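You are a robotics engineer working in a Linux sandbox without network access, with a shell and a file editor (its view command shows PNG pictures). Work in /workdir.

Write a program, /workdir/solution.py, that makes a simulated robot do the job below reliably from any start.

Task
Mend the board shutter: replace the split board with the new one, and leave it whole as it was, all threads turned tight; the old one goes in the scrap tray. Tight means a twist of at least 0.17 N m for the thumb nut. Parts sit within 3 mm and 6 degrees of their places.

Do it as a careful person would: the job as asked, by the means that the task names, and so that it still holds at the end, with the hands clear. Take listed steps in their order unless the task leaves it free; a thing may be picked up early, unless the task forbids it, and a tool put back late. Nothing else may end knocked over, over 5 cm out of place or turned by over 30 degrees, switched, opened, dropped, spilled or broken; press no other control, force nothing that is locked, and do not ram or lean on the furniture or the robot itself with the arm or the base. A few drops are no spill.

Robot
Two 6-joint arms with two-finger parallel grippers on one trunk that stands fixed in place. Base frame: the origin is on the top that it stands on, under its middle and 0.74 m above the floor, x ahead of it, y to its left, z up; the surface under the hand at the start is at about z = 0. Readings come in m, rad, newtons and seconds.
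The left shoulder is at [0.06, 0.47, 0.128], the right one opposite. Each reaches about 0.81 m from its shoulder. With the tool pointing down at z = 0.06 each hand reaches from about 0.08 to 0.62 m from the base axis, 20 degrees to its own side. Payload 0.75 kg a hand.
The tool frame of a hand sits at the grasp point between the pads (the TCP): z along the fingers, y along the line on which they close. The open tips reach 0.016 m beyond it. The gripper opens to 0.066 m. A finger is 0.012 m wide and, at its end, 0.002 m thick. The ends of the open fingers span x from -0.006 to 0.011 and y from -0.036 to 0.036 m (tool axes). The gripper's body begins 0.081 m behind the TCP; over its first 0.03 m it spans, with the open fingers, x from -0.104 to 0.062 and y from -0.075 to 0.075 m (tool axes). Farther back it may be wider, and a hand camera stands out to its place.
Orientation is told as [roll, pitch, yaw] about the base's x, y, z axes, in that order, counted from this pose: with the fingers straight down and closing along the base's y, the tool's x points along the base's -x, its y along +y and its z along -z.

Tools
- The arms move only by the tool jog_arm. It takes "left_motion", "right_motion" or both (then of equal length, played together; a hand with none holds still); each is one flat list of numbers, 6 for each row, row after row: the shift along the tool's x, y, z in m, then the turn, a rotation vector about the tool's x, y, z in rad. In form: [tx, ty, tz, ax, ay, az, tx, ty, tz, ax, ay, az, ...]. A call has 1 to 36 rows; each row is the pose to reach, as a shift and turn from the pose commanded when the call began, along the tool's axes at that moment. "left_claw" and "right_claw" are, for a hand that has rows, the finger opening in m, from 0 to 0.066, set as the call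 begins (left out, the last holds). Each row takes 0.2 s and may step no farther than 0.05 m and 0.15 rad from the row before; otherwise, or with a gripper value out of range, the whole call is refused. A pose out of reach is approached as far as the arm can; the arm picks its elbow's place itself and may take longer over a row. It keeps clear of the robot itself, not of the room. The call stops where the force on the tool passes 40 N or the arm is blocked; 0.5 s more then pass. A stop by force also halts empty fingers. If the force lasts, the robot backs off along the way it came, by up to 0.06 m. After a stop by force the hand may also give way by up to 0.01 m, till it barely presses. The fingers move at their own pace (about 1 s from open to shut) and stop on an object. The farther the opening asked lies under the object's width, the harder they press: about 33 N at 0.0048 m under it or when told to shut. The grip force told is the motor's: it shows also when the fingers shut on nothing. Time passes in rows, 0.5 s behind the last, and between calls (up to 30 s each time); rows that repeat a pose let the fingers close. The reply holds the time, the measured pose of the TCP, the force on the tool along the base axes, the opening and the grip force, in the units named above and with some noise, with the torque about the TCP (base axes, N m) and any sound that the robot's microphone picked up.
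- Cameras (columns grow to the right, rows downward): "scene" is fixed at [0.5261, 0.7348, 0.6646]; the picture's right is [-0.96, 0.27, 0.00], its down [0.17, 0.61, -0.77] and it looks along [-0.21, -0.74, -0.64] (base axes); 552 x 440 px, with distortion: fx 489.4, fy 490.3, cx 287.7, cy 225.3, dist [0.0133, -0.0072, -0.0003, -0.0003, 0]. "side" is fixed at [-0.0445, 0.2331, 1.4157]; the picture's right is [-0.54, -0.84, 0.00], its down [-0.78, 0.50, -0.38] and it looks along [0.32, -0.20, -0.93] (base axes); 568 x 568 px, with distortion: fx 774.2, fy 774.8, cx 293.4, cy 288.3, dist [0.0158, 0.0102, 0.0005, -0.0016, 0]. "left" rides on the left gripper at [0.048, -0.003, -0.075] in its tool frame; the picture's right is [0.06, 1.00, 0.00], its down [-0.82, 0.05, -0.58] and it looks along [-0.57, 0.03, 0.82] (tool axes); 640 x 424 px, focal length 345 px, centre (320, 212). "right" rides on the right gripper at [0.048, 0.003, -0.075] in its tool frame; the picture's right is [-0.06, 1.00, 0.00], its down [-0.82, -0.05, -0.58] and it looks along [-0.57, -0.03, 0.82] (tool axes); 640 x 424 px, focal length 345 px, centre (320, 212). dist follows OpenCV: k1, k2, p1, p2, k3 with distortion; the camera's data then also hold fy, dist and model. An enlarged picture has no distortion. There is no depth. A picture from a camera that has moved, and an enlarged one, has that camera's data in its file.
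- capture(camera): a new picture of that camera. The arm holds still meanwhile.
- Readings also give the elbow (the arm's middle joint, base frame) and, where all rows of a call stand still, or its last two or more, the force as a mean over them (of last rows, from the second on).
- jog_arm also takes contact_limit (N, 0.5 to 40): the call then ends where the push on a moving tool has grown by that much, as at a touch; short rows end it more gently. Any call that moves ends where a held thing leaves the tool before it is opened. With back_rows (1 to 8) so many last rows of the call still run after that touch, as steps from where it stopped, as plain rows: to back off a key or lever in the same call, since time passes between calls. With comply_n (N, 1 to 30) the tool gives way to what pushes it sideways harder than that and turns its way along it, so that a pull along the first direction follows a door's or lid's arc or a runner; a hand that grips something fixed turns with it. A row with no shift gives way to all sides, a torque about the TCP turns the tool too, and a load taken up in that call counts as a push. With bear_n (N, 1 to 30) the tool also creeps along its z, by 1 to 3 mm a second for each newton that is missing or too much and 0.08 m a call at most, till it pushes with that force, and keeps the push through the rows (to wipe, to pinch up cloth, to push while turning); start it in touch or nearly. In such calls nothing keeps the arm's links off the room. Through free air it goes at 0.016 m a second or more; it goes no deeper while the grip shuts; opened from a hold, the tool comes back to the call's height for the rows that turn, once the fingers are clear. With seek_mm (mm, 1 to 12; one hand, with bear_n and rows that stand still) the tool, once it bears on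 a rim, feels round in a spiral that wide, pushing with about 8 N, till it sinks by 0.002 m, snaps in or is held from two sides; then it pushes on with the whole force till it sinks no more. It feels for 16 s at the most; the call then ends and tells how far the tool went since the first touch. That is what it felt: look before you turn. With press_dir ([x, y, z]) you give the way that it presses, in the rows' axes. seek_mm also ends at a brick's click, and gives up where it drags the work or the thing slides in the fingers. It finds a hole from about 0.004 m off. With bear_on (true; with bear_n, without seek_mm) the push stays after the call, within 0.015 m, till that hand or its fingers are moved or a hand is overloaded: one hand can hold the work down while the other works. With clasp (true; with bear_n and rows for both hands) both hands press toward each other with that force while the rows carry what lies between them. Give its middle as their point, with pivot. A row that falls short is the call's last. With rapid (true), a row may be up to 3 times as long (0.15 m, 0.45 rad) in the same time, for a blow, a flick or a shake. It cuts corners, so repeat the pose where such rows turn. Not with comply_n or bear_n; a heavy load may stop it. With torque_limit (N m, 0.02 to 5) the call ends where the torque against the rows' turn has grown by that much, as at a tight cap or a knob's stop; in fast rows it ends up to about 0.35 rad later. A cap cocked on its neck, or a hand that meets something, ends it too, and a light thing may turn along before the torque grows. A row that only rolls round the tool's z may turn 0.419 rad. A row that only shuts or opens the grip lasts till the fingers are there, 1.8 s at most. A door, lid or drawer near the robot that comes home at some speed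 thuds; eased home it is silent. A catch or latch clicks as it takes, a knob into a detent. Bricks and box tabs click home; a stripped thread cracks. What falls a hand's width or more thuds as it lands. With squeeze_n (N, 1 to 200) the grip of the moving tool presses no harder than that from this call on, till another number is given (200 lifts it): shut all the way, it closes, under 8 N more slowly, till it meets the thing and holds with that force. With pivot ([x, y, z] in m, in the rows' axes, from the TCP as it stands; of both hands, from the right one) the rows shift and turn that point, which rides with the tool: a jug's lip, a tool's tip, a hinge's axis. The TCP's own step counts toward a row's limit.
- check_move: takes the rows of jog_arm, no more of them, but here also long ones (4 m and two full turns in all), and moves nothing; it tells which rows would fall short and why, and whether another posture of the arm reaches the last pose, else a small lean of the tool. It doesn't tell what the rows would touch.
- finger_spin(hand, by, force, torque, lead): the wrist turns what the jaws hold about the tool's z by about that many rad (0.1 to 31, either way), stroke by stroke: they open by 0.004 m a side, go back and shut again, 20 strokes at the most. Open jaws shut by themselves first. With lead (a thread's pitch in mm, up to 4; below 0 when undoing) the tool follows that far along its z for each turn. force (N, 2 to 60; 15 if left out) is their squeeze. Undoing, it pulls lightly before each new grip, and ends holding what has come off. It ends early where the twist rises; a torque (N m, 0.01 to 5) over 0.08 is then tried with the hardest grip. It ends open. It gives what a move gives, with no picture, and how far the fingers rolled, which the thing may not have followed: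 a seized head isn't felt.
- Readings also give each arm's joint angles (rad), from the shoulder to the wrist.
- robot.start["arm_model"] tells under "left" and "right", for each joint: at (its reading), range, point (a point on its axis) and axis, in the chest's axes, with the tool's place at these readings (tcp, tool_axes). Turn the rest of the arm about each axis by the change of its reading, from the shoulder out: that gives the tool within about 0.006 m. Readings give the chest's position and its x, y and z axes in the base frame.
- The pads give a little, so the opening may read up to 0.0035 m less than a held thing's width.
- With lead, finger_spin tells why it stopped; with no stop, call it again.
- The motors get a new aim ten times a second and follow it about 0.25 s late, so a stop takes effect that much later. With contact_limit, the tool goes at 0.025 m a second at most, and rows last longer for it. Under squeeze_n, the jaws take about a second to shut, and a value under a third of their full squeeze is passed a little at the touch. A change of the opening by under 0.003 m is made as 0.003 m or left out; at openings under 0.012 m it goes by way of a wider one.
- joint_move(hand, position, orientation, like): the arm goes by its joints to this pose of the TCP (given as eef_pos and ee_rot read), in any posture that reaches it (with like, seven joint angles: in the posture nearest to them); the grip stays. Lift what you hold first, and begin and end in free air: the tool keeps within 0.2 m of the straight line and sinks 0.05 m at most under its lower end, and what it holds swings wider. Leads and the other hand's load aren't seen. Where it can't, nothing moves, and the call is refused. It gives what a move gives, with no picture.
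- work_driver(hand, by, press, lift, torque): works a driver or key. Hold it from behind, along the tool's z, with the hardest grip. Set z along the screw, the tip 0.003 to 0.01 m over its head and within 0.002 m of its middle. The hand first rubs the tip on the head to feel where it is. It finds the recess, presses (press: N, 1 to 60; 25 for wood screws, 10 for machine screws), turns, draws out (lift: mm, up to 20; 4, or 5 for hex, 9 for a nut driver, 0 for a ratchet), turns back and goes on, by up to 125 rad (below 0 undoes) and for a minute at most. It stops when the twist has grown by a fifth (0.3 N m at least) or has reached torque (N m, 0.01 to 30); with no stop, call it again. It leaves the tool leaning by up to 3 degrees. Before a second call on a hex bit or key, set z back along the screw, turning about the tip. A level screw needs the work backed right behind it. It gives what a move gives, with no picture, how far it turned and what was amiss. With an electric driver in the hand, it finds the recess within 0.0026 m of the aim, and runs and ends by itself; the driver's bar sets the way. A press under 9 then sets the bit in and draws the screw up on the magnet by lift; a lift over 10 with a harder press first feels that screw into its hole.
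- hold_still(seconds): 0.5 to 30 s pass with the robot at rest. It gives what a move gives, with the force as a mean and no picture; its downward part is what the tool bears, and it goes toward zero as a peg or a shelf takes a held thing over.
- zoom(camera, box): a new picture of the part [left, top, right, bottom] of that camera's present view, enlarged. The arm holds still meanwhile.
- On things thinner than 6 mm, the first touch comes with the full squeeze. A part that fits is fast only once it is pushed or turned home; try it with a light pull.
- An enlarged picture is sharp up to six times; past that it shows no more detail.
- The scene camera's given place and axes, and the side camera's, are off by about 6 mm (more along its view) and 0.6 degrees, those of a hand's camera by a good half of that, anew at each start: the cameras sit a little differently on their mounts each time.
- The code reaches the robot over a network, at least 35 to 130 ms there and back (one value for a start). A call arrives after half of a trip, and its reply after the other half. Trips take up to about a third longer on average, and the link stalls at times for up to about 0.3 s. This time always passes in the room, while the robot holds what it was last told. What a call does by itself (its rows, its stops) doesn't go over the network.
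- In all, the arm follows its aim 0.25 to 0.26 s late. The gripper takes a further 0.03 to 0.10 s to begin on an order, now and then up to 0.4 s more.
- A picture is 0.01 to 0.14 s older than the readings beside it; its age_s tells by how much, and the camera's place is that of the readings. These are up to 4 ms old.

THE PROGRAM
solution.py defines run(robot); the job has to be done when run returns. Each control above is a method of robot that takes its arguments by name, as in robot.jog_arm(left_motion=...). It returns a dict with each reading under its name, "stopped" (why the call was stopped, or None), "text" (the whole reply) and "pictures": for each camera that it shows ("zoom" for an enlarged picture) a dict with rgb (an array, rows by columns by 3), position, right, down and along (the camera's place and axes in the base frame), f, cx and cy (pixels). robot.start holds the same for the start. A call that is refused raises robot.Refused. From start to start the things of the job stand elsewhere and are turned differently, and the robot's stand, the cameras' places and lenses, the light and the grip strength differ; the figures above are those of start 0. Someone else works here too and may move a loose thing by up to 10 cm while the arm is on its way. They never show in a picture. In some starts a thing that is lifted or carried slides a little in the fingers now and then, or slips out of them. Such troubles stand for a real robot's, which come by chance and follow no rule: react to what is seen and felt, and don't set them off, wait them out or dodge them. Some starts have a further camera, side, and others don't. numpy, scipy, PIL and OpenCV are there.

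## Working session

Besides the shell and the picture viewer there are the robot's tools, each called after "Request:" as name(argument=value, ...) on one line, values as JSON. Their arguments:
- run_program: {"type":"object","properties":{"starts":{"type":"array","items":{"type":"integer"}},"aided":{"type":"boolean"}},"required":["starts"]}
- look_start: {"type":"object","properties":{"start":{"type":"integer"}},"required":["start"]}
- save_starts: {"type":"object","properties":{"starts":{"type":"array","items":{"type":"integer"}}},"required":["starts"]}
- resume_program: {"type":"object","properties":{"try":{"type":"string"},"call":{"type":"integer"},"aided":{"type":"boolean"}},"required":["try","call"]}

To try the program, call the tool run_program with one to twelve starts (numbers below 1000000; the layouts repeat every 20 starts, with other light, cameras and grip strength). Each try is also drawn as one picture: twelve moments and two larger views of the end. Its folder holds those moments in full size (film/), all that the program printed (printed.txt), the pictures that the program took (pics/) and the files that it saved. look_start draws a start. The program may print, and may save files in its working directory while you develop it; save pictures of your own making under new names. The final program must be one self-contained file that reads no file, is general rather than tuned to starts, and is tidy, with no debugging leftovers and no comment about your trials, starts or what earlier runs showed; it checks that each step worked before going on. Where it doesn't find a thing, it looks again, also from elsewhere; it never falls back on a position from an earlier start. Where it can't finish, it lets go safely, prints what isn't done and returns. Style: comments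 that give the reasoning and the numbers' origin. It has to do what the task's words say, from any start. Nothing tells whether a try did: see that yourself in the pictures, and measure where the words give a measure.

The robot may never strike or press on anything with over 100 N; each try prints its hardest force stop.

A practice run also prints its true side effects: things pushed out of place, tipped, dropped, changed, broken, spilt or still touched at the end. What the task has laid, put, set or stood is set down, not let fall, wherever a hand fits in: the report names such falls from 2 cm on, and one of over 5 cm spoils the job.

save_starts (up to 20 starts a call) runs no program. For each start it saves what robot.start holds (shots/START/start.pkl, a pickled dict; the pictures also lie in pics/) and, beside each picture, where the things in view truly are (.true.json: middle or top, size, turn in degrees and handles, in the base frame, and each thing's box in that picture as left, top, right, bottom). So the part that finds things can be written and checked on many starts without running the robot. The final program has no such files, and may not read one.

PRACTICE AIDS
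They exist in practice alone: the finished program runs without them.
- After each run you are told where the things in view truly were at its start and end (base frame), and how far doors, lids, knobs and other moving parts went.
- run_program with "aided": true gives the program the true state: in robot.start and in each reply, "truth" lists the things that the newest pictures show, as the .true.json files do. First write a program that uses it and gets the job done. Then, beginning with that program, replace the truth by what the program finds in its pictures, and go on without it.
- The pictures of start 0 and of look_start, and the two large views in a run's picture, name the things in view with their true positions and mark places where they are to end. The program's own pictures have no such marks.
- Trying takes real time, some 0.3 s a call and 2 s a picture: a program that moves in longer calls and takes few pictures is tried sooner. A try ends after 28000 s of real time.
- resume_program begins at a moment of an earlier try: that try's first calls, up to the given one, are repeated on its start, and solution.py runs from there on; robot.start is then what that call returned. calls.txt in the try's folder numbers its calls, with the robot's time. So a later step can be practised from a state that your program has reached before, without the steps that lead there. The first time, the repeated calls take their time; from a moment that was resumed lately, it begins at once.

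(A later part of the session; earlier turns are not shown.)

```bash
cd /workdir; cat dev/vision.py
```

```text
from dev.geom import *


# ---------------------------------------------------------------- pictures and edges

def greenness(c):
    return (c[..., 1] - c[..., 0]) / (c[..., 1] + c[..., 0] + 12)


def blueness(c):
    return (c[..., 2] + 3) / (c.sum(-1) + 9)


def brightness(c):
    return np.log(c.sum(-1) / 3 + 12)


def goldness(c):
    return (c[..., 0] - c[..., 2]) / (c[..., 0] + c[..., 2] + 20)


# For each kind of edge: colour measures, one of which falls from the inside to the outside by at least so much
# (a negative number: it rises). Only differences across an edge are used, so a colour cast drops out.
KINDS = {
    'green': [(greenness, 0.05)],
    'paint': [(greenness, 0.05), (brightness, 0.15)],
    'red': [(greenness, -0.12)],
    'bright': [(brightness, 0.12)],
    'pale': [(brightness, 0.05)],
    'dark': [(brightness, -0.2)],
    'rim': [(brightness, -0.15), (brightness, 0.15)],
    'gold': [(goldness, 0.1)],
    'iron': [(blueness, 0.022), (brightness, -0.25), (greenness, -0.045)],
    'steel': [(blueness, 0.03)],
    'worn': [(greenness, 0.04), (brightness, 0.2)],
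}


# The colours that iron and brass can have, with room for a colour cast. Goldness is about 0.15 on iron, 0.4 on
# bare wood and 0.65 on brass; greenness is about 0.05 on the paint, -0.07 on iron and -0.5 on the red tray.
SURFACES = {
    'iron': lambda c: (goldness(c) < 0.28) & (greenness(c) < 0.01) & (c.mean(-1) < 125),
    'gold': lambda c: (goldness(c) > 0.45) & (greenness(c) > -0.35),
}


def contrast(kind, inside, outside):
    """The step between two colours, in units of the least that counts as an edge of this kind."""
    return np.max([(measure(inside) - measure(outside)) / least for measure, least in KINDS[kind]], 0)


class View:
    """One picture, freed of distortion, and where its camera stood."""

    def __init__(self, pic, camera):
        self.camera = camera
        self.f = pic['f']
        self.c = np.array([pic['cx'], pic['cy']]) - 0.5  # pixel centres lie on whole numbers here
        self.img = pic['rgb'].astype(np.float32)
        self.h, self.w = self.img.shape[:2]
        if pic.get('dist') is not None:
            K = [np.array([[self.f, 0, self.c[0]], [0, fy, self.c[1]], [0, 0, 1]])
                 for fy in (pic.get('fy', self.f), self.f)]
            self.img = cv2.undistort(self.img, K[0], np.array(pic['dist'], float), None, K[1])
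        self.free = np.ones((self.h, self.w), bool)
        self.shows_shutter = False

    def project(self, Y):
        return Y[..., :2] / np.maximum(Y[..., 2:], 1e-3) * self.f + self.c

    def sees(self, Y, margin=4):
        uv = self.project(Y)
        ok = (Y[..., 2] > 0.02) & (uv > margin).all(-1) & (uv < (self.w - 1 - margin, self.h - 1 - margin)).all(-1)
        ij = np.where(ok[..., None], np.rint(uv), 0).astype(int)
        return ok & self.free[ij[..., 1], ij[..., 0]]

    def sample(self, uv):
        grid = uv.reshape(len(uv), -1, 2).astype(np.float32)
        out = cv2.remap(self.img, grid, None, cv2.INTER_LINEAR, borderMode=cv2.BORDER_REPLICATE)
        return out.reshape(uv.shape[:-1] + (3,))

    def find_edges(self, uv, normal, kinds, reach):
        """Along each normal, the offset in pixels of the nearest good edge of its kind, and whether there is one."""
        n = len(uv)
        s = np.arange(-np.ceil(reach) - 4, np.ceil(reach) + 4.01, 0.5)
        side = np.c_[-normal[:, 1], normal[:, 0]]
        across = uv[:, None] + s[:, None] * normal[:, None]
        colour = self.sample(across[:, :, None] + np.arange(-2, 3)[:, None] * side[:, None, None]).mean(2)
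        fall = np.zeros((n, len(s)))
        for kind in set(kinds):
            c = colour[kinds == kind]
            fall[kinds == kind, 4:-4] = contrast(kind, c[:, :-8], c[:, 8:])
        slope = np.zeros((n, len(s)))
        slope[:, 2:-2] = np.linalg.norm(colour[:, 4:] - colour[:, :-4], axis=2)
        peak = (slope >= np.roll(slope, 1, 1)) & (slope > np.roll(slope, -1, 1)) & (slope > 4) & (np.abs(s) <= reach)
        score = np.where(peak & (fall > 1), np.minimum(fall, 2.5) * np.exp(-(s / reach) ** 2), 0)
        k = np.clip(score.argmax(1), 4, len(s) - 5)
        i = np.arange(n)
        a, b, c = slope[i, k - 1], slope[i, k], slope[i, k + 1]
        fine = 0.25 * (a - c) / np.minimum(a - 2 * b + c, -1e-6)
        return s[k] + np.clip(fine, -0.5, 0.5), score.max(1) > 0


class Edges:
    """Points on a thing's edges: place, direction along the edge, a direction out of the thing, kind and weight."""

    def __init__(self):
        self.rows = []

    def add(self, X, along, out, kind, sigma):
        """One edge. Its points share most of their error (sigma, in m), so together they count as few."""
        self.rows.append((X, np.broadcast_to(along, X.shape), np.broadcast_to(out, X.shape),
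                          np.full(len(X), kind, 'U8'), np.full(len(X), sigma), np.full(len(X), len(self.rows))))

    def line(self, a, b, out, kind, sigma, gap=0.004):
        a, b = np.asarray(a, float), np.asarray(b, float)
        n = max(int(np.linalg.norm(b - a) / gap), 2)
        self.add(a + (b - a) * ((np.arange(n) + 0.5) / n)[:, None], unit(b - a), out, kind, sigma)

    def ring(self, centre, r, kind, sigma, n=12):
        a = 2 * np.pi * (np.arange(n) + 0.5) / n
        out = np.c_[np.cos(a), np.sin(a), 0 * a]
        self.add(np.asarray(centre) + r * out, np.c_[-out[:, 1], out[:, 0], 0 * a], out, kind, sigma)

    def rod(self, eye, a, b, r, kind, sigma, n=24):
        """A cylinder's outline: two lines where the sight grazes it, the far rim of an end that shows and the
        near rim of one that doesn't, which its shadow blurs."""
        a, b = np.asarray(a, float), np.asarray(b, float)
        axis = unit(b - a)
        aside = np.cross(axis, eye - a)
        v = unit(aside)
        u = np.cross(v, axis)
        half = np.arccos(min(r / max(np.linalg.norm(aside), 1e-6), 1))  # of the wall that faces the eye
        for end, way in ((a, -axis), (b, axis)):
            shows = (eye - end) @ way > 0
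            middle, span, count = (np.pi, np.pi - half, n) if shows else (0, half, n // 2)
            if span > 0.3:
                angles = middle + span * (2 * (np.arange(count)[:, None] + 0.5) / count - 1)
                out = np.cos(angles) * u + np.sin(angles) * v
                self.add(end + r * out, np.cross(axis, out), out, kind, sigma if shows else 2.5 * sigma)
        for sign in (-1, 1) if half > 0.3 else ():
            out = np.cos(half) * u + sign * np.sin(half) * v
            self.line(a + r * out, b + r * out, out, kind, 2 * sigma)

    def omit(self, eye, lo, hi):
        """Drop the points so far whose line of sight meets this box, before them or behind."""
        shown = [~blocked(eye, 2 * row[0] - eye, lo, hi) for row in self.rows]
        self.rows = [tuple(column[keep] for column in row) for row, keep in zip(self.rows, shown)]

    def slab(self, eye, f, lo, hi, kind, sigma, bevel, corner=0.003, creases=False):
        """A box seen from above: its top edges against the background or, where a side shows, that side's foot."""
        for axis in (0, 1):
            for sign, at in ((-1, lo[axis]), (1, hi[axis])):
                out = np.eye(3)[axis] * sign
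                a, b = np.array(lo, float), np.array(hi, float)
                a[axis] = b[axis] = at
                a[1 - axis] += corner
                b[1 - axis] -= corner
                front, height = (eye[axis] - at) * sign, eye[2] - hi[2]
                # A rounded edge shows its outline a little inside the sharp corner.
                slant = np.arctan2(abs(front), abs(height))
                inset = bevel * (1 - 1 / (np.cos(slant) + np.sin(slant)))
                side_px = f * (hi[2] - lo[2]) * front / (front ** 2 + height ** 2)
                if side_px < 0.5:
                    shift = inset * (out + [0, 0, 1])
                    self.line([*a[:2], hi[2]] - shift, [*b[:2], hi[2]] - shift, out, kind, sigma)
                else:
                    shift = inset * (out - [0, 0, 1])
                    blurred = 2 if side_px > 4 else 6
                    self.line([*a[:2], lo[2]] - shift, [*b[:2], lo[2]] - shift, out, kind, blurred * sigma)
                    if creases and side_px > 4:
                        shift = 0.3 * bevel * (out + [0, 0, 1])
                        self.line([*a[:2], hi[2]] - shift, [*b[:2], hi[2]] - shift, out, 'bright', 2 * sigma)


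def outline(shape, eye, f):
    edges = Edges()
    shape.outline(edges, eye, f)
    return [np.concatenate(column) for column in zip(*edges.rows)]


def corners(lo, hi):
    return np.stack(np.meshgrid(*zip(lo, hi)), -1).reshape(8, 3)


def blocked(eye, X, lo, hi):
    """Whether the box lo..hi lies between each point X and the eye."""
    d = eye - X
    d = np.where(np.abs(d) < 1e-9, 1e-9, d)
    t0, t1 = (np.asarray(lo) - X) / d, (np.asarray(hi) - X) / d
    return np.maximum(np.minimum(t0, t1).max(1), 0) < np.minimum(np.maximum(t0, t1).min(1), 1)


class Fit:
    """A shape's pose, the information (inverse covariance) of a step in its own axes, and how many of the edge
    points that ought to show were found: their count, their share, the count of those that fix it in the weaker
    of its two level directions, and the count of those with a colour inside that the thing can't have."""

    def __init__(self, T, info, count=0, share=0.0, least=0, stained=0):
        self.T, self.info, self.count, self.share, self.least, self.stained = T, info, count, share, least, stained

    @property
    def merit(self):
        return self.count * self.share ** 2


def match(view, T, shape, screens, reach):
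    """Pair the shape's visible edge points, at pose T, with edges in the picture."""
    M = inv(view.camera) @ T
    eye = inv(M)[:3, 3]
    X, along, out, kinds, sigma, group = outline(shape, eye, view.f)
    Y = apply(M, X)
    ok = view.sees(Y)
    for S, boxes in [(np.eye(4), shape.covers)] + [(inv(s.T) @ T, s.shape.boxes) for s in screens]:
        for lo, hi in boxes:
            ok &= ~blocked(apply(S, eye), apply(S, X), lo, hi)
    X, along, out, kinds, sigma, group, Y = (a[ok] for a in (X, along, out, kinds, sigma, group, Y))
    if len(X) < 6:
        return None
    # Paint seen against the same paint may make no edge at all.
    faint = np.zeros(len(X), bool)
    for screen in screens:
        S = inv(screen.T) @ T
        for lo, hi in getattr(screen.shape, 'painted', ()):
            faint |= (kinds == 'paint') & blocked(apply(S, eye), apply(S, 3 * X - 2 * eye), lo, hi)
    uv = view.project(Y)
    t = unit(view.project(apply(M, X + 1e-4 * along)) - uv)
    normal = np.c_[t[:, 1], -t[:, 0]]
    normal *= np.sign(((view.project(apply(M, X + 1e-4 * out)) - uv) * normal).sum(1))[:, None]
    d, found = view.find_edges(uv, normal, kinds, reach)
    # An edge is good to 0.3 px plus its model's error, and counts as three independent points at most.
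    px = np.hypot(0.3, sigma * view.f / Y[:, 2])
    crowd = np.maximum(np.bincount(group)[group] / 3, 1)
    inside = view.sample(uv - 5 * normal)
    stained = np.any([(kinds == kind) & ~fits(inside) for kind, fits in SURFACES.items()], 0)
    return (view, X, uv + d[:, None] * normal, normal), (out, found, px, crowd, stained, faint)


def misses(T, view, X, target, normal):
    """By how many pixels each point X misses its edge, followed by the change of that with a step of T."""
    M = inv(view.camera) @ T
    Y = apply(M, X)
    g = view.f / Y[:, 2:] * np.c_[normal, -(normal * Y[:, :2]).sum(1) / Y[:, 2]] @ M[:3, :3]
    return np.c_[((view.project(Y) - target) * normal).sum(1), g, np.cross(X, g)]


def fit(views, shape, T, prior, screens=(), reach=8, home=None):
    """Refine a shape's pose T by its edges, looking reach pixels far at first. prior is the information of a step
    from home (T, if left out); screens are things that may hide it."""
    home = T if home is None else home
    reaches = [r for r in (40, 25, 15, 8, 4) if r <= reach] + [2.5, 2.5]
    for reach in reaches:
        matches = [pairs for pairs in (match(view, T, shape, screens, reach) for view in views) if pairs]
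        if not matches:
            return Fit(home, np.zeros((6, 6)))
        out, found, px, crowd, stained, faint = map(np.concatenate, zip(*(facts for _, facts in matches)))
        scale = np.maximum(px, reach / 4)
        for _ in range(4):
            rows = np.concatenate([misses(T, *pairs) for pairs, _ in matches])
            r, J = rows[:, 0], rows[:, 1:]
            w = found / (1 + (r / (1.5 * scale)) ** 2) ** 2 / (scale ** 2 * crowd)
            info = J.T @ (J * w[:, None])
            T = T @ nudge(-np.linalg.solve(info + prior, J.T @ (w * r) + prior @ step_of(inv(home) @ T)))
    good = found & (np.abs(r) < np.maximum(1.2, 2 * px))
    # A long thing that has slid along itself still matches most of its outline, so each way is judged by itself.
    due = good | ~faint
    facing = out[:, :2] ** 2
    share = min(good.sum() / max(due.sum(), 1), 1.15 * ((good @ facing + 1) / (due @ facing + 1.5)).min())
    result = Fit(T, info, int(good.sum()), share, (good @ facing).min(), stained[good].sum())
    result.debug = {id(p[0]): (p[0].project(apply(inv(p[0].camera) @ T, p[1])), p[2], g) for (p, _), g in zip(matches, np.split(good, np.cumsum([len(p[1]) for p, _ in matches])))}  # dev
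    return result


def best_fit(views, shape, T, prior, screens=(), reach=8, home=None, tries=12, enough=0.85):
    """A fit from T and, until one finds enough, more of them from poses scattered as the prior allows."""
    home = T if home is None else home
    best = fit(views, shape, T, prior, screens, reach, home)
    for step in np.random.default_rng(0).multivariate_normal(np.zeros(6), np.linalg.inv(prior), tries):
        if best.share > enough:
            break
        best = max(best, fit(views, shape, home @ nudge(step), prior, screens, reach, home), key=lambda f: f.merit)
    return best


def search(view, shape, centre, radius, screens=(), rolls=(), most=3):
    """The likeliest poses of a shape whose lowest point is at the centre's height, within radius of it: lying
    level, or rolled by one of these rotation vectors. The picture is laid flat on the plane of the shape's top,
    and the outline is slid and turned over it."""
    size = max(np.hypot(*np.abs(box).max(0)[:2]) for box in shape.boxes)
    cell = max(min(size / 12, 0.003), radius / 120)
    plane = centre[2] + shape.top
    n, pad = int(radius / cell), int(1.5 * size / cell) + 8
    ticks = np.arange(-n - pad, n + pad + 1) * cell
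    ground = np.stack(np.meshgrid(centre[0] + ticks, centre[1] + ticks, [plane], indexing='ij'), -1)[:, :, 0]
    Y = apply(inv(view.camera), ground)
    colour = cv2.GaussianBlur(view.sample(view.project(Y)), (3, 3), 0.6)
    eye, seen = view.camera[:3, 3], view.sees(Y)
    for screen in screens:
        for lo, hi in screen.shape.boxes:
            seen[seen] = ~blocked(apply(inv(screen.T), eye), apply(inv(screen.T), ground[seen]), lo, hi)
    seen = cv2.erode(np.uint8(seen), np.ones((5, 5))) > 0
    responses = {}

    def response(kind, k):
        # How much each cell looks like an edge that faces way k of 16; what is hidden counts as a weak maybe.
        if (kind, k) not in responses:
            d = np.rint(1.6 * np.array([np.cos(k * np.pi / 8), np.sin(k * np.pi / 8)])).astype(int)
            inside = np.roll(colour, d, (0, 1))
            step = contrast(kind, inside, np.roll(colour, -d, (0, 1)))
            if kind in SURFACES:
                step[~SURFACES[kind](inside)] = -1
            step = cv2.dilate(np.float32(np.clip(step / 2, -0.5, 1)), np.ones((2, 2)))
            responses[kind, k] = np.where(seen, step, np.float32(0.2))
        return responses[kind, k]

    def on_plane(X):
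        return (eye + (X - eye) * (plane - eye[2]) / (X[:, 2:] - eye[2]) - centre)[:, :2]

    def scores(T):
        X, along, out, kinds = outline(shape, apply(inv(T), eye), 0)[:4]
        spots, along, out = (on_plane(apply(T, X + 1e-4 * d)) for d in (0, along, out))
        normal = (along - spots)[:, ::-1] * (1, -1)
        normal *= np.sign((normal * (out - spots)).sum(1))[:, None]
        offsets = np.clip(np.rint(spots / cell).astype(int) + pad, 0, 2 * pad)
        ways = np.rint(np.arctan2(normal[:, 1], normal[:, 0]) * 8 / np.pi).astype(int) % 16
        some = range(0, len(X), len(X) // 90 + 1)
        total = np.zeros((2 * n + 1,) * 2, np.float32)
        for i in some:
            a, b = offsets[i]
            total += response(kinds[i], ways[i])[a:a + 2 * n + 1, b:b + 2 * n + 1]
        return total / len(some)

    poses = []
    search.scores = []  # dev
    for roll, period in [((0, 0, 0), shape.period)] + [(roll, 2 * np.pi) for roll in rolls]:
        lying = pose(R=rot(roll))
        lying = raised(lying, -min(apply(lying, corners(*box))[:, 2].min() for box in shape.boxes))
        turned = [flat(*centre, yaw) @ lying for yaw in np.arange(0, period + 1e-9, 1.5 * cell / size)]
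        best, which = np.full((2 * n + 1,) * 2, -1.0, np.float32), np.zeros((2 * n + 1,) * 2, int)
        for k, T in enumerate(turned):
            score = scores(T)
            which[score > best] = k
            best = np.maximum(best, score)
        peaks = np.argwhere((best >= cv2.dilate(best, np.ones((7, 7)))) & (best > 0.25))
        for peak in sorted(peaks, key=lambda p: -best[tuple(p)])[:most]:
            poses.append(flat(*(peak - n) * cell) @ turned[which[tuple(peak)]])
            search.scores.append(best[tuple(peak)])  # dev
    return poses


def spread(*sigmas):
    """The information matrix of independent errors of these sizes."""
    return np.diag(1 / np.array(sigmas, float) ** 2)


def adjoint(T):
    """Carries a step in the axes of T into the axes that T is given in."""
    R, p = T[:3, :3], T[:3, 3]
    A = np.zeros((6, 6))
    A[:3, :3] = A[3:, 3:] = R
    A[:3, 3:] = np.cross(p, R.T).T
    return A


def carried(info, T):
    """Information about a step in the axes of T, told for the axes that T is given in."""
    A = adjoint(inv(T))
    return A.T @ info @ A
```

```bash
cd /workdir; cat dev/eyes.py
```

```text
from dev.arm import *
from dev.link_dev import *


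# ---------------------------------------------------------------- knowing where things are

class Bench:
    """What is known of the things on the bench, and the ways of looking that keep it true."""

    def __init__(self, robot):
        self.link = Link(robot)
        self.arms = [Arm(self.link, side) for side in ('left', 'right')]
        self.frame = Thing('shutter', Frame())
        self.tray = Thing('scrap tray', Tray())
        self.dish = Thing('nut dish', Dish())
        self.rests = Thing('strap rests', Rests())
        self.old = Thing('split board', Board('worn'), flat(0, 0, LEDGE_TOP), self.tray, flat(0, 0, 0.004))
        self.new = Thing('new board', Board('paint'), flat(0, 0, LEDGE_TOP), self.frame)
        # Only the left hand reaches the rests, and only the right one the dish. So the right strap is laid across
        # the dish, its middle over the dish's, and each nut waits on the sound board next to its stud: 45 mm
        # off, which leaves room for the turning fingers, and on the side away from where the strap goes.
        self.straps = [Thing('left strap', Strap(), flat(0, STUD_Y, BOARD_TOP), self.rests, flat(0, 0, 0.008)),
                       Thing('right strap', Strap(), flat(0, -STUD_Y, BOARD_TOP), self.dish, flat(0.0225, 0, 0.013))]
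        self.nuts = [Thing('%s %s nut' % (end, side), Nut(), flat(x, s * STUD_Y, STRAP_TOP),
                           self.frame, flat(x, s * (STUD_Y - 0.045), BOARD_TOP))
                     for side, s in (('right', -1), ('left', 1)) for end, x in (('near', -STUD_X), ('far', STUD_X))]

    def others(self, thing):
        known = [self.frame, self.old, self.new, self.tray, self.dish, self.rests] + self.straps + self.nuts
        return [other for other in known if other is not thing and other.T is not None]

    def headroom(self, points, but):
        """How far these points are above whatever else lies under them, or within 15 mm of that. The jig's own
        stops, which aren't modelled, reach 24 mm."""
        floor = np.full(len(points), 0.024)
        for other in self.others(but):
            for box in other.shape.boxes:
                lo, hi = np.sort(apply(inv(levelled(other.T)) @ other.T, corners(*box)), 0)[[0, -1]]
                local = apply(inv(levelled(other.T)), points)[:, :2]
                over = ((local > lo[:2] - 0.015) & (local < hi[:2] + 0.015)).all(1)
                floor[over] = np.maximum(floor[over], other.T[2, 3] + hi[2])
        return (points[:, 2] - floor).min()

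    def room(self, points, but):
        """The least distance of these points from anything else, negative inside it. Besides the things, there is
        the jig under them, which begins at x = -0.134, the leaflet, which leans back from behind its far edge, and
        the robot's own post, which the arms keep some 50 mm away from."""
        x, _, z = points.T
        post = np.linalg.norm(points[:, :2] - self.arms[0].base[:2, 3], axis=1) - 0.05
        least = min((z - JIG_TOP * (x > -0.134)).min(), (0.235 + 0.6 * z - x).min(), post.min())
        for other in self.others(but):
            boxes, local = np.array(other.shape.boxes), apply(inv(other.T), points)[:, None]
            out = np.maximum(boxes[:, 0] - local, local - boxes[:, 1])
            least = min(least, (np.linalg.norm(np.maximum(out, 0), axis=2) + np.minimum(out.max(2), 0)).min())
        return least

    # ---- the hand's own pose

    def fix(self, arm, view):
        """Learn the hand's true pose from where the shutter shows in its picture."""
        arm.drift()
        H, screens = arm.where(), self.others(self.frame)
        for slack in (0.0, 0.005):  # m; if nothing fits, the model may be farther off than it takes itself to be
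            cov = arm.tool_cov()[0] + arm.encoder_cov() + np.diag([slack ** 2] * 3 + [(4 * slack) ** 2] * 3)
            unsure = np.sqrt(np.diag(cov))
            pixels = view.f * (unsure[:3].max() / 0.15 + unsure[3:].max())
            # Where the pose is too unsure for the nearest edges to be the right ones, many likely poses are tried.
            reach = np.clip(3 * pixels, 8, 25) if pixels < 40 else 40
            best = best_fit([view], self.frame.shape, np.eye(4), carried(np.linalg.inv(cov), H), screens, reach,
                            tries=int(20 + 2 * pixels) if pixels > 8 else 4)
            self.link.say('  fix', arm.side, '%.2f' % best.share, best.count, 'px %.1f' % pixels, 'surprise', mm(apply(inv(best.T), H[:3, 3]) - H[:3, 3]), mm(-rotvec(best.T[:3, :3])), 'at', mm(H[:3, 3]))  # dev
            view.fits = getattr(view, 'fits', []) + [best]  # dev
            if best.share > (0.8 if slack else 0.6) and best.count > 30 and best.merit > 20:
                true = inv(best.T) @ H
                arm.doubt(H[:3, 3], [slack / 2] * 3, [2 * slack] * 3)
                arm.learn(true, carried(best.info, inv(true)))
                view.camera = arm.camera()
                return True
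            if best.count < 60 * best.share or not best.count:  # hardly any of the shutter is in view
                break
        return False

    def shaken(self):
        """The shutter has a millimetre of play in the jig, and may have used it."""
        for arm in self.arms:
            arm.doubt((0, 0, 0), (0.001, 0.001, 0.0001), (0.0005, 0.0005, 0.007))

    # ---- the thing in the fingers

    def check_grip(self, arm):
        """Raise Lost unless the fingers stand as far apart as the thing is wide; the pads give by a millimetre."""
        if not -0.003 < arm.gap - arm.grasp.width < 0.004:
            raise Lost('the fingers are %.0f mm apart' % (arm.gap / MM))

    def measure_hold(self, arm, view):
        """Find how the held thing sits. The pads fix it across and in yaw; it can slide and swivel between them."""
        thing, H = arm.held, arm.where()
        home, pads = H @ arm.likely_hold, H @ PADS
        usual = spread(0.002, 0.0005, 0.0015, 0.01, 0.01 if thing in self.nuts else 0.04, 0.01)
        slid = spread(0.006, 0.0005, 0.004, 0.04, 0.12, 0.01)
        for prior, tries, enough in ((usual, 8, 0.75), (slid, 40, 0.65)):
            best = best_fit([view], thing.shape, H @ arm.hold, carried(prior, inv(home) @ pads), [self.frame],
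                            15, home, tries)
            self.link.say('  hold', thing.name, '%.2f' % best.share, best.count, 'change', mm(step_of(inv(pads) @ best.T @ inv(H @ arm.hold) @ pads)), 'slide', mm(step_of(inv(PADS) @ inv(H) @ best.T @ arm.grasp.T @ PADS)), 'gap', arm.gap)  # dev
            view.fits = getattr(view, 'fits', []) + [best]  # dev
            if best.share > enough and best.count > 15:
                arm.hold = inv(H) @ best.T
                if prior is slid:
                    arm.likely_hold = arm.hold
                return True
        return False

    def slide(self, arm):
        """The step by which the held thing sits otherwise between the pads than its grip was meant."""
        return step_of(inv(PADS) @ arm.hold @ arm.grasp.T @ PADS)

    def sits_well(self, arm):
        """Whether the held thing has been seen to sit so that it can be put on pins with an upright hand."""
        upright = lean_of(inv(arm.hold)) < 0.15
        return arm.hold_seen and upright and np.linalg.norm(self.slide(arm)[:3]) < 0.006

    def watch(self, arm):
        """Take a picture with this hand, and learn from it how it holds what it has."""
        view = arm.look()
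        self.link.note(cam=view.camera, tool=arm.where(), things={t.name: t.T for t in self.others(None)})  # dev
        if arm.held:
            self.check_grip(arm)
            arm.hold_seen = self.measure_hold(arm, view)
            arm.track()
            self.link.show(view, view.fits, 'look')  # dev
            if self.slide(arm)[2] > 0.007:  # the tips reach 8 to 12 mm down its sides
                raise Lost('the %s has slid to the fingertips' % arm.held.name)
        return view

    def look(self, arm):
        """The same, and learn where the hand is, too."""
        view = self.watch(arm)
        view.shows_shutter = self.fix(arm, view)
        arm.track()
        self.link.note(cam=view.camera, tool=arm.where(), things={t.name: t.T for t in self.others(None)}); self.link.show(view, view.fits, 'look')  # dev
        return view

    # ---- things that lie about

    def believable(self, thing, found):
        """Whether enough of the outline was found, in the right colour, not in mid-air, and not on something else
        of the same make."""
        # One of the two rests alone gives about 90 points, and their ends are narrow.
        count, least = {Nut: (20, 4), Rests: (110, 2)}.get(type(thing.shape), (45, 4))
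        if found.share < 0.65 or found.least < least or found.count < count or found.stained > 0.3 * found.count:
            return False
        if self.room(thing.points(found.T), thing) > 0.018:  # the new board's own rests lift it by 12 mm
            return False
        twins = [other.middle() for other in self.others(thing) if type(other.shape) is type(thing.shape)]
        if isinstance(thing.shape, Board):
            twins += [np.mean(board, 0) for board in Frame.painted]
        size = np.maximum(thing.shape.boxes[0][1] * 0.6, 0.012)
        middle = found.T @ pose((0, 0, thing.shape.top / 2))
        return all(np.abs(apply(inv(middle), twin) / size).max() > 1 for twin in twins)

    def confirm(self, view, thing):
        """Measure a thing that should show about where it was last known."""
        prior = spread(0.005, 0.005, 0.003, 0.02, 0.02, 0.03)
        found = best_fit([view], thing.shape, thing.T, prior, self.others(thing), 15)
        self.link.say('  confirm', thing.name, '%.2f' % found.share, found.count, 'change', mm(step_of(inv(thing.T) @ found.T)), 'at', mm(step_of(found.T)))  # dev
        self.link.show(view, [found], 'confirm ' + thing.name)  # dev
        seen = self.believable(thing, found)
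        if seen:
            thing.T = found.T
        return seen

    def sightings(self, views, thing, centre, radius, levels, tumbled=False):
        """Believable poses of a thing within radius of the centre that fit all these pictures. It lies at about
        one of these heights and, unless it may have tumbled, level."""
        screens, rolls = self.others(thing), thing.shape.rolls if tumbled else ()
        prior = spread(0.02, 0.02, 0.012, *[0.2 if tumbled else 0.04] * 2, 0.1)
        finds = [fit(views, thing.shape, T, prior, screens, 15) for view in views for level in levels
                 for T in search(view, thing.shape, np.r_[centre[:2], level], radius, screens, rolls)]
        finds = sorted(finds, key=lambda found: -found.merit)
        finds = [best_fit(views, thing.shape, found.T, 10 * prior, screens, 15) for found in finds[:5]]
        self.link.say('  scan', thing.name, [('%.2f' % f.share, f.count, int(f.least), *mm(f.T[:3, 3], 0).tolist(), round(tilt_of(f.T) / DEG)) for f in sorted(finds, key=lambda f: -f.merit)[:3]])  # dev
        self.link.note(scan=(thing.name, len(views), centre, radius, levels, tumbled))  # dev
        for k, view in enumerate(views): self.link.show(view, sorted(finds, key=lambda f: -f.merit)[:1], 'scan%d %s' % (k, thing.name))  # dev
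        return [found for found in finds if self.believable(thing, found)]

    def adopt(self, thing, finds):
        """Take the best of these as the thing's pose; of a symmetric thing, the like pose that is turned least."""
        if finds:
            T, period = max(finds, key=lambda found: found.merit).T, thing.shape.period
            if isinstance(thing.shape, Board) and T[2, 2] < 0:
                T = T @ pose((0, 0, thing.shape.top), DOWN)
            if period:
                T = T @ flat(0, 0, 0, wrap(yaw_of(T), period) - yaw_of(T))
            elif tilt_of(T) > 0.15:  # tipped about its own y; so small a thing's tilt is 0.1 rad unsure
                T = flat(*T[:3, 3], np.arctan2(T[1, 2], T[0, 2])) @ pose(R=rot((0, tilt_of(T), 0)))
            else:
                T = flat(*T[:3, 3])
            thing.T = T
        return bool(finds)

    def room_views(self):
        """New pictures from the cameras that stand in the room, in the base frame."""
        views = []
        for name in sorted({'scene', 'side'} & set(self.link.robot.start['pictures'])):
            picture = self.link.call('capture', camera=name)['pictures'][name]
            axes = Rotation.from_matrix(np.array([picture[k] for k in ('right', 'down', 'along')]).T).as_matrix()
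            views.append(View(picture, pose(picture['position'], axes)))
        return views
```

```bash
cd /workdir; sed -n 1,240p dev/job.py
```

```text
from dev.eyes import *


# ---------------------------------------------------------------- finding, taking and putting down

CLEARANCE = 0.013  # under a carried thing: a moving arm sags by up to 5 mm, and the tips may reach 4 mm lower
LEAN = 35 * DEG  # leaning farther, the gripper's body would hang as low as the fingers
SNAG = 12  # N; a growth of the push by this much is more than the joints' friction makes, so a thing has caught
TRIES = 8  # at moving one part, falls and all


class Hands(Bench):

    def rest_pose(self, arm):
        """Straight ahead of the shoulder, where the arm is out of the other's way and its elbow off the wall."""
        return arm.base @ tool_at(0.27, 0.44 * arm.sign, 0.2)

    def go(self, arm, H, claw=None):
        """Take the empty hand to H, with the other hand out of its way."""
        for other in self.arms:
            if other is not arm and not near(other.where(), self.rest_pose(other), 0.05, np.pi):
                self.fly(other, self.rest_pose(other))
        self.fly(arm, H, claw)

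    def fly(self, arm, H, claw=None):
        """Go up, across 20 mm over the highest thing on the bench, and down to H."""
        here = arm.where()
        if np.linalg.norm((H - here)[:2, 3]) < 0.008:
            return arm.move(H, 0.02, claw)
        top = max(thing.points(thing.T)[:, 2].max() for thing in self.others(None)) + 0.02
        # The joints turn evenly. So the hand swings round the shoulder instead of passing close by it, which would
        # throw the elbow out, and the wrist never turns the short way round through its stop.
        way = [arm.model(q) for q in np.linspace(arm.q, arm.joints(H), 5)]
        stops = [here] + [raised(T, max(top - apply(T, hand_points(OPEN))[:, 2].min(), 0)) for T in way] + [H]
        legs = zip(stops, stops[1:], (0.015, 0.035, 0.035, 0.035, 0.035, 0.02))
        arm.follow([T for leg in legs for T in between(*leg)], claw)

    def look_from(self, x, y, side=None):
        """A picture from as near to over that spot as the hand on its side (or on this one) gets with ease."""
        arm = self.arms[0 if (y if side is None else side) > 0.02 else 1]
        shifts = [(dx, dy) for dx in np.arange(-8, 5) * 0.025 for dy in np.arange(-6, 7) * 0.025]
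        for dx, dy in sorted(shifts, key=np.linalg.norm):
            H = tool_at(x + dx, y + dy, 0.22)
            q = arm.posture(H)
            # The elbow is neither stretched nor folded, and off the wall.
            if q is not None and 0.6 < q[2] < 2.15 and arm.elbow_out(q) < 0.015:
                self.go(arm, H, OPEN)
                break
        return arm, self.look(arm)

    def seek(self, thing, x, y):
        """Look for a thing round this spot, and tell whether it is there. A loose part may lie any way up, and it
        takes pictures from several sides to tell how."""
        loose = bool(thing.shape.rolls)
        # The camera looks ahead, so it stands short of the spot.
        stands = ((-0.1, -0.04), (-0.1, 0.04), (0, 0)) if loose else ((-0.03, 0),)
        arms, views = zip(*(self.look_from(x + dx, y + dy, y) for dx, dy in stands))
        levels = (0.016, BOARD_TOP) if loose else (JIG_TOP,)
        found = self.adopt(thing, self.sightings(views, thing, (x, y), 0.17, levels, loose))
        if found and thing in self.nuts:
            close = arms[-1].look_closer(thing.middle())
            self.link.note(cam=close.camera, tool=arms[-1].where(), things={t.name: t.T for t in self.others(None)})  # dev
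            self.adopt(thing, self.sightings([close], thing, thing.middle(), 0.02, [thing.middle()[2] - 0.01], loose))
        if found: self.link.say('FOUND', thing.name, mm(step_of(thing.T)))  # dev
        return found

    def find(self, thing):
        """Look for a thing round its last known place, and then all over the bench."""
        spots = [(x, y) for y in (0.32, 0.11, -0.11, -0.32) for x in (0.15, -0.06, -0.27)]
        if thing.T is not None:
            spots = [thing.T[:2, 3]] + sorted(spots, key=lambda spot: np.linalg.norm(thing.T[:2, 3] - spot))
        if not any(self.seek(thing, *spot) for spot in spots):
            raise Trouble('no picture shows the %s' % thing.name)

    def landing(self, thing, goal, hold):
        """The tool's pose that puts a thing with this hold at its goal. If it was taken lying on its side, that is
        too much of a lean; then it is turned part of the way, and rights itself when it is let go."""
        H = goal @ inv(hold)
        if lean_of(H) > LEAN:
            about = pose(apply(goal, (0, 0, thing.shape.top / 2)))
            H = about @ pose(R=rot(unit(np.cross(H[:3, 2], (0, 0, -1))) * (lean_of(H) - LEAN))) @ inv(about) @ H
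            H = raised(H, goal[2, 3] - thing.points(H @ hold)[:, 2].min())
        return H

    def choose(self, thing, goal, failed):
        """The arm and grip that take the thing to its goal best: with room for the fingers at both ends, with
        little lean and turn of the hand, with the elbow well bent, and rather not one that has failed."""
        options = []
        for grip in thing.shape.grips:
            start, end = grip.aim(thing.T), self.landing(thing, goal, inv(grip.T))
            if lean_of(start) < 50 * DEG:
                hand = np.r_[hand_points(grip.opening), hand_points(grip.width)]
                squeeze = sum(max(1 - self.room(apply(H, hand), thing) / MM, 0) for H in (start, end))
                cost = grip.cost + failed.count(grip) + 0.7 * squeeze + 0.5 * abs(wrap(heading(start) - heading(end)))
                cost += 10 * max(lean_of(start) - LEAN, 0) + 6 * lean_of(goal @ grip.T)
                options.append((cost, grip, start, end))
        best = (np.inf, None, None)
        for cost, grip, start, end in sorted(options, key=lambda option: option[0]):
            for arm in self.arms if cost < best[0] else ():
                postures = [arm.posture(H) for T in (start, end) for H in (T, backed(T, 0.04))]
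                if all(q is not None for q in postures):
                    stretch = max(1 - 0.5 * q[2] for q in postures)
                    best = min(best, (cost + stretch, arm, grip), key=lambda choice: choice[0])
        if best[1] is None:
            raise Trouble('the %s is out of reach' % thing.name)
        self.link.say('  chose', best[1].side, 'cost %.2f' % best[0], 'grip', thing.shape.grips.index(best[2]), mm(best[2].T[:3, 3]), 'lean', round(lean_of(best[2].aim(thing.T)) / DEG), round(lean_of(goal @ best[2].T) / DEG), 'room', mm(self.room(apply(best[2].aim(thing.T), hand_points(best[2].opening)), thing)))  # dev
        return best[1:]

    def approach(self, thing, goal):
        """Bring an open hand round the thing, having seen from close above that it is still there."""
        failed = []
        for _ in range(6):
            arm, grip = self.choose(thing, goal, failed)
            planned = grip.aim(thing.T)
            self.go(arm, backed(planned, 0.04), grip.opening)
            if not self.confirm(self.look(arm), thing):
                self.find(thing)
            elif near(planned, grip.aim(thing.T), 0.008, 0.1):
                aim = grip.aim(thing.T)
                arm.move(backed(aim, 0.015), 0.015)
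                arm.settle(backed(aim, 0.015), (0.001, 0.001, 0.002, 0.015, 0.015, 0.015), 3)
                arm.move(aim, 0.005)
                arm.settle(aim, (0.0015, 0.0015, 0.001, 0.015, 0.015, 0.02), 2)
                self.link.say('at', thing.name, mm(step_of(inv(aim) @ arm.where())), arm.force.round(1))  # dev
                if arm.force[2] < 8 and near(aim, arm.where(), 0.006, 0.06):  # else a finger has met something
                    arm.grasp = grip
                    return arm
                failed.append(grip)
                arm.move(backed(arm.where(), 0.04), 0.01)
        raise Trouble('the %s could not be got between the fingers' % thing.name)

    def lift(self, arm, thing):
        """Lift what the fingers have shut on clear of its surroundings."""
        # Shutting has centred it between the pads; along them it sits where it lay.
        x, _, z = apply(inv(arm.where()), arm.grasp.aim(thing.T)[:3, 3])
        arm.held = thing
        arm.hold = arm.likely_hold = pose((x, 0, z)) @ inv(arm.grasp.T)
        self.check_grip(arm)
        arm.take_weight(thing.shape.weight)
        rise = CLEARANCE - min(self.headroom(thing.points(thing.T), thing), 0)
        arm.move(raised(arm.where(), rise), 0.004)
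        self.link.say('lifted', thing.name, 'by', mm(rise), mm(arm.where()[:3, 3]), arm.gap, arm.reading('grip_force'), arm.force.round(1))  # dev
        self.shaken()
        self.look(arm)

    def low_way(self, arm, H, clearance):
        """Poses that take the held thing to above the tool's pose H, so far over whatever lies under it."""
        thing = arm.held
        way = [arm.where()] + between(arm.where(), H, 0.012)
        hand = hand_points(arm.gap)
        needs = [T[2, 3] - min(self.headroom(thing.points(T @ arm.hold), thing),
                               self.headroom(apply(T, hand), thing) + 0.004) for T in way]
        heights = [max(needs[max(i - 3, 0):i + 4]) + clearance for i in range(len(way))]
        stops = way[:1] + [raised(T, z - T[2, 3]) for T, z in zip(way, heights)]
        return [T for leg in zip(stops, stops[1:]) for T in between(*leg, 0.015)]

    def carry(self, arm, goal):
        """Carry the held thing to above its goal, slowly and low: if it slips, it neither falls far nor tumbles.
        A picture after each 12 rows tells whether it has slid. Where that doesn't show, or it has caught on
        something, it is carried higher."""
        snags = 0
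        while snags < 3:
            clearance = CLEARANCE * (1 + snags + (not arm.hold_seen))
            path = self.low_way(arm, self.landing(arm.held, goal, arm.hold), clearance)
            leg = path if len(path) < 17 else path[:12]
            stopped = arm.follow(leg, contact_limit=SNAG)
            self.link.say('carried', arm.held.name, len(leg), 'of', len(path), mm(arm.where()[:3, 3]), arm.gap, arm.force.round(1))  # dev
            if leg is path and not stopped:
                self.look(arm)
                return
            self.watch(arm)
            snags += bool(stopped)
        raise Lost('the %s keeps catching on something' % arm.held.name)

    def let_go(self, arm):
        """Ease off, open the fingers and draw back."""
        arm.held = None
        arm.jog([arm.q] * 2, arm.grasp.opening)
        arm.move(backed(arm.where(), 0.04), 0.008)
        self.shaken()

    def put_down(self, arm):
        """Lower what the fingers may still hold until something bears it, and let go."""
        for _ in range(15 if arm.held and arm.gap > 0.003 else 0):
            # The soft arm stays behind its aim where something holds it up. Friction alone does that for up to
            # 13 mm, but then no push shows.
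            short = arm.where()[2, 3] - arm.model(arm.q + arm.lead)[2, 3]
            self.link.say('down', mm(arm.where()[:3, 3]), 'short', mm(short), arm.force.round(1))  # dev
            if short > (0.005 if arm.force[2] > 3 else 0.018) or self.link.last['stopped']:
                break
            arm.sink(0.004)
        arm.track()
        self.let_go(arm)

    def set_down(self, arm):
        """Carry the held thing to its resting place, and put it down there."""
        thing = arm.held
        self.carry(arm, thing.rest)
        arm.press(self.landing(thing, thing.rest, arm.hold), 0.003, 0.005, (0.0015,) * 3 + (0.015,) * 3)
        self.put_down(arm)
        thing.T = levelled(thing.T)


# ---------------------------------------------------------------- the job

THREAD = 6.0 * 2 * np.pi  # a nut's turn from the thread's start to its seat: 6 mm at a pitch of 1 mm
NUT_FREE = STRAP_TOP + 0.006  # a nut's height there
FLAT = np.pi / 4  # the nut grips like an octagon, so the pads meet flats again after each eighth of a turn
STROKE = 7 * FLAT  # the most that the wrist's range allows
# Twists in N m as they read. 0.17 is asked; the wrist's friction adds up to 0.075, and a mean of three readings is
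# 0.015 unsure. The aim lies higher, yet under the 0.4 at which the pads ride over the nut's corners.
TIGHT, TIGHT_AIM = 0.26, 0.30


class Job(Hands):

    def shift(self, thing, goal, deliver, done):
        """Take a part and deliver it, until a picture shows that this is done. One that slips is taken up anew."""
        for _ in range(TRIES):
            arm = self.approach(thing, goal())
            try:
                if self.on_stud(thing):
                    self.undo(arm, thing)
                else:
                    arm.set_fingers(0)
                    self.lift(arm, thing)
                deliver(arm)
                if not self.confirm(self.look(arm), thing):
                    self.link.say('NOT CONFIRMED', thing.name)  # dev
                    self.find(thing)
            except Lost:
                self.link.say('LOST', thing.name, __import__('sys').exc_info()[1])  # dev
                self.put_down(arm)
                self.find(thing)
            if done(thing):
                return
        raise Trouble('the %s would not go where it belongs' % thing.name)

    # ---- putting a part aside
```

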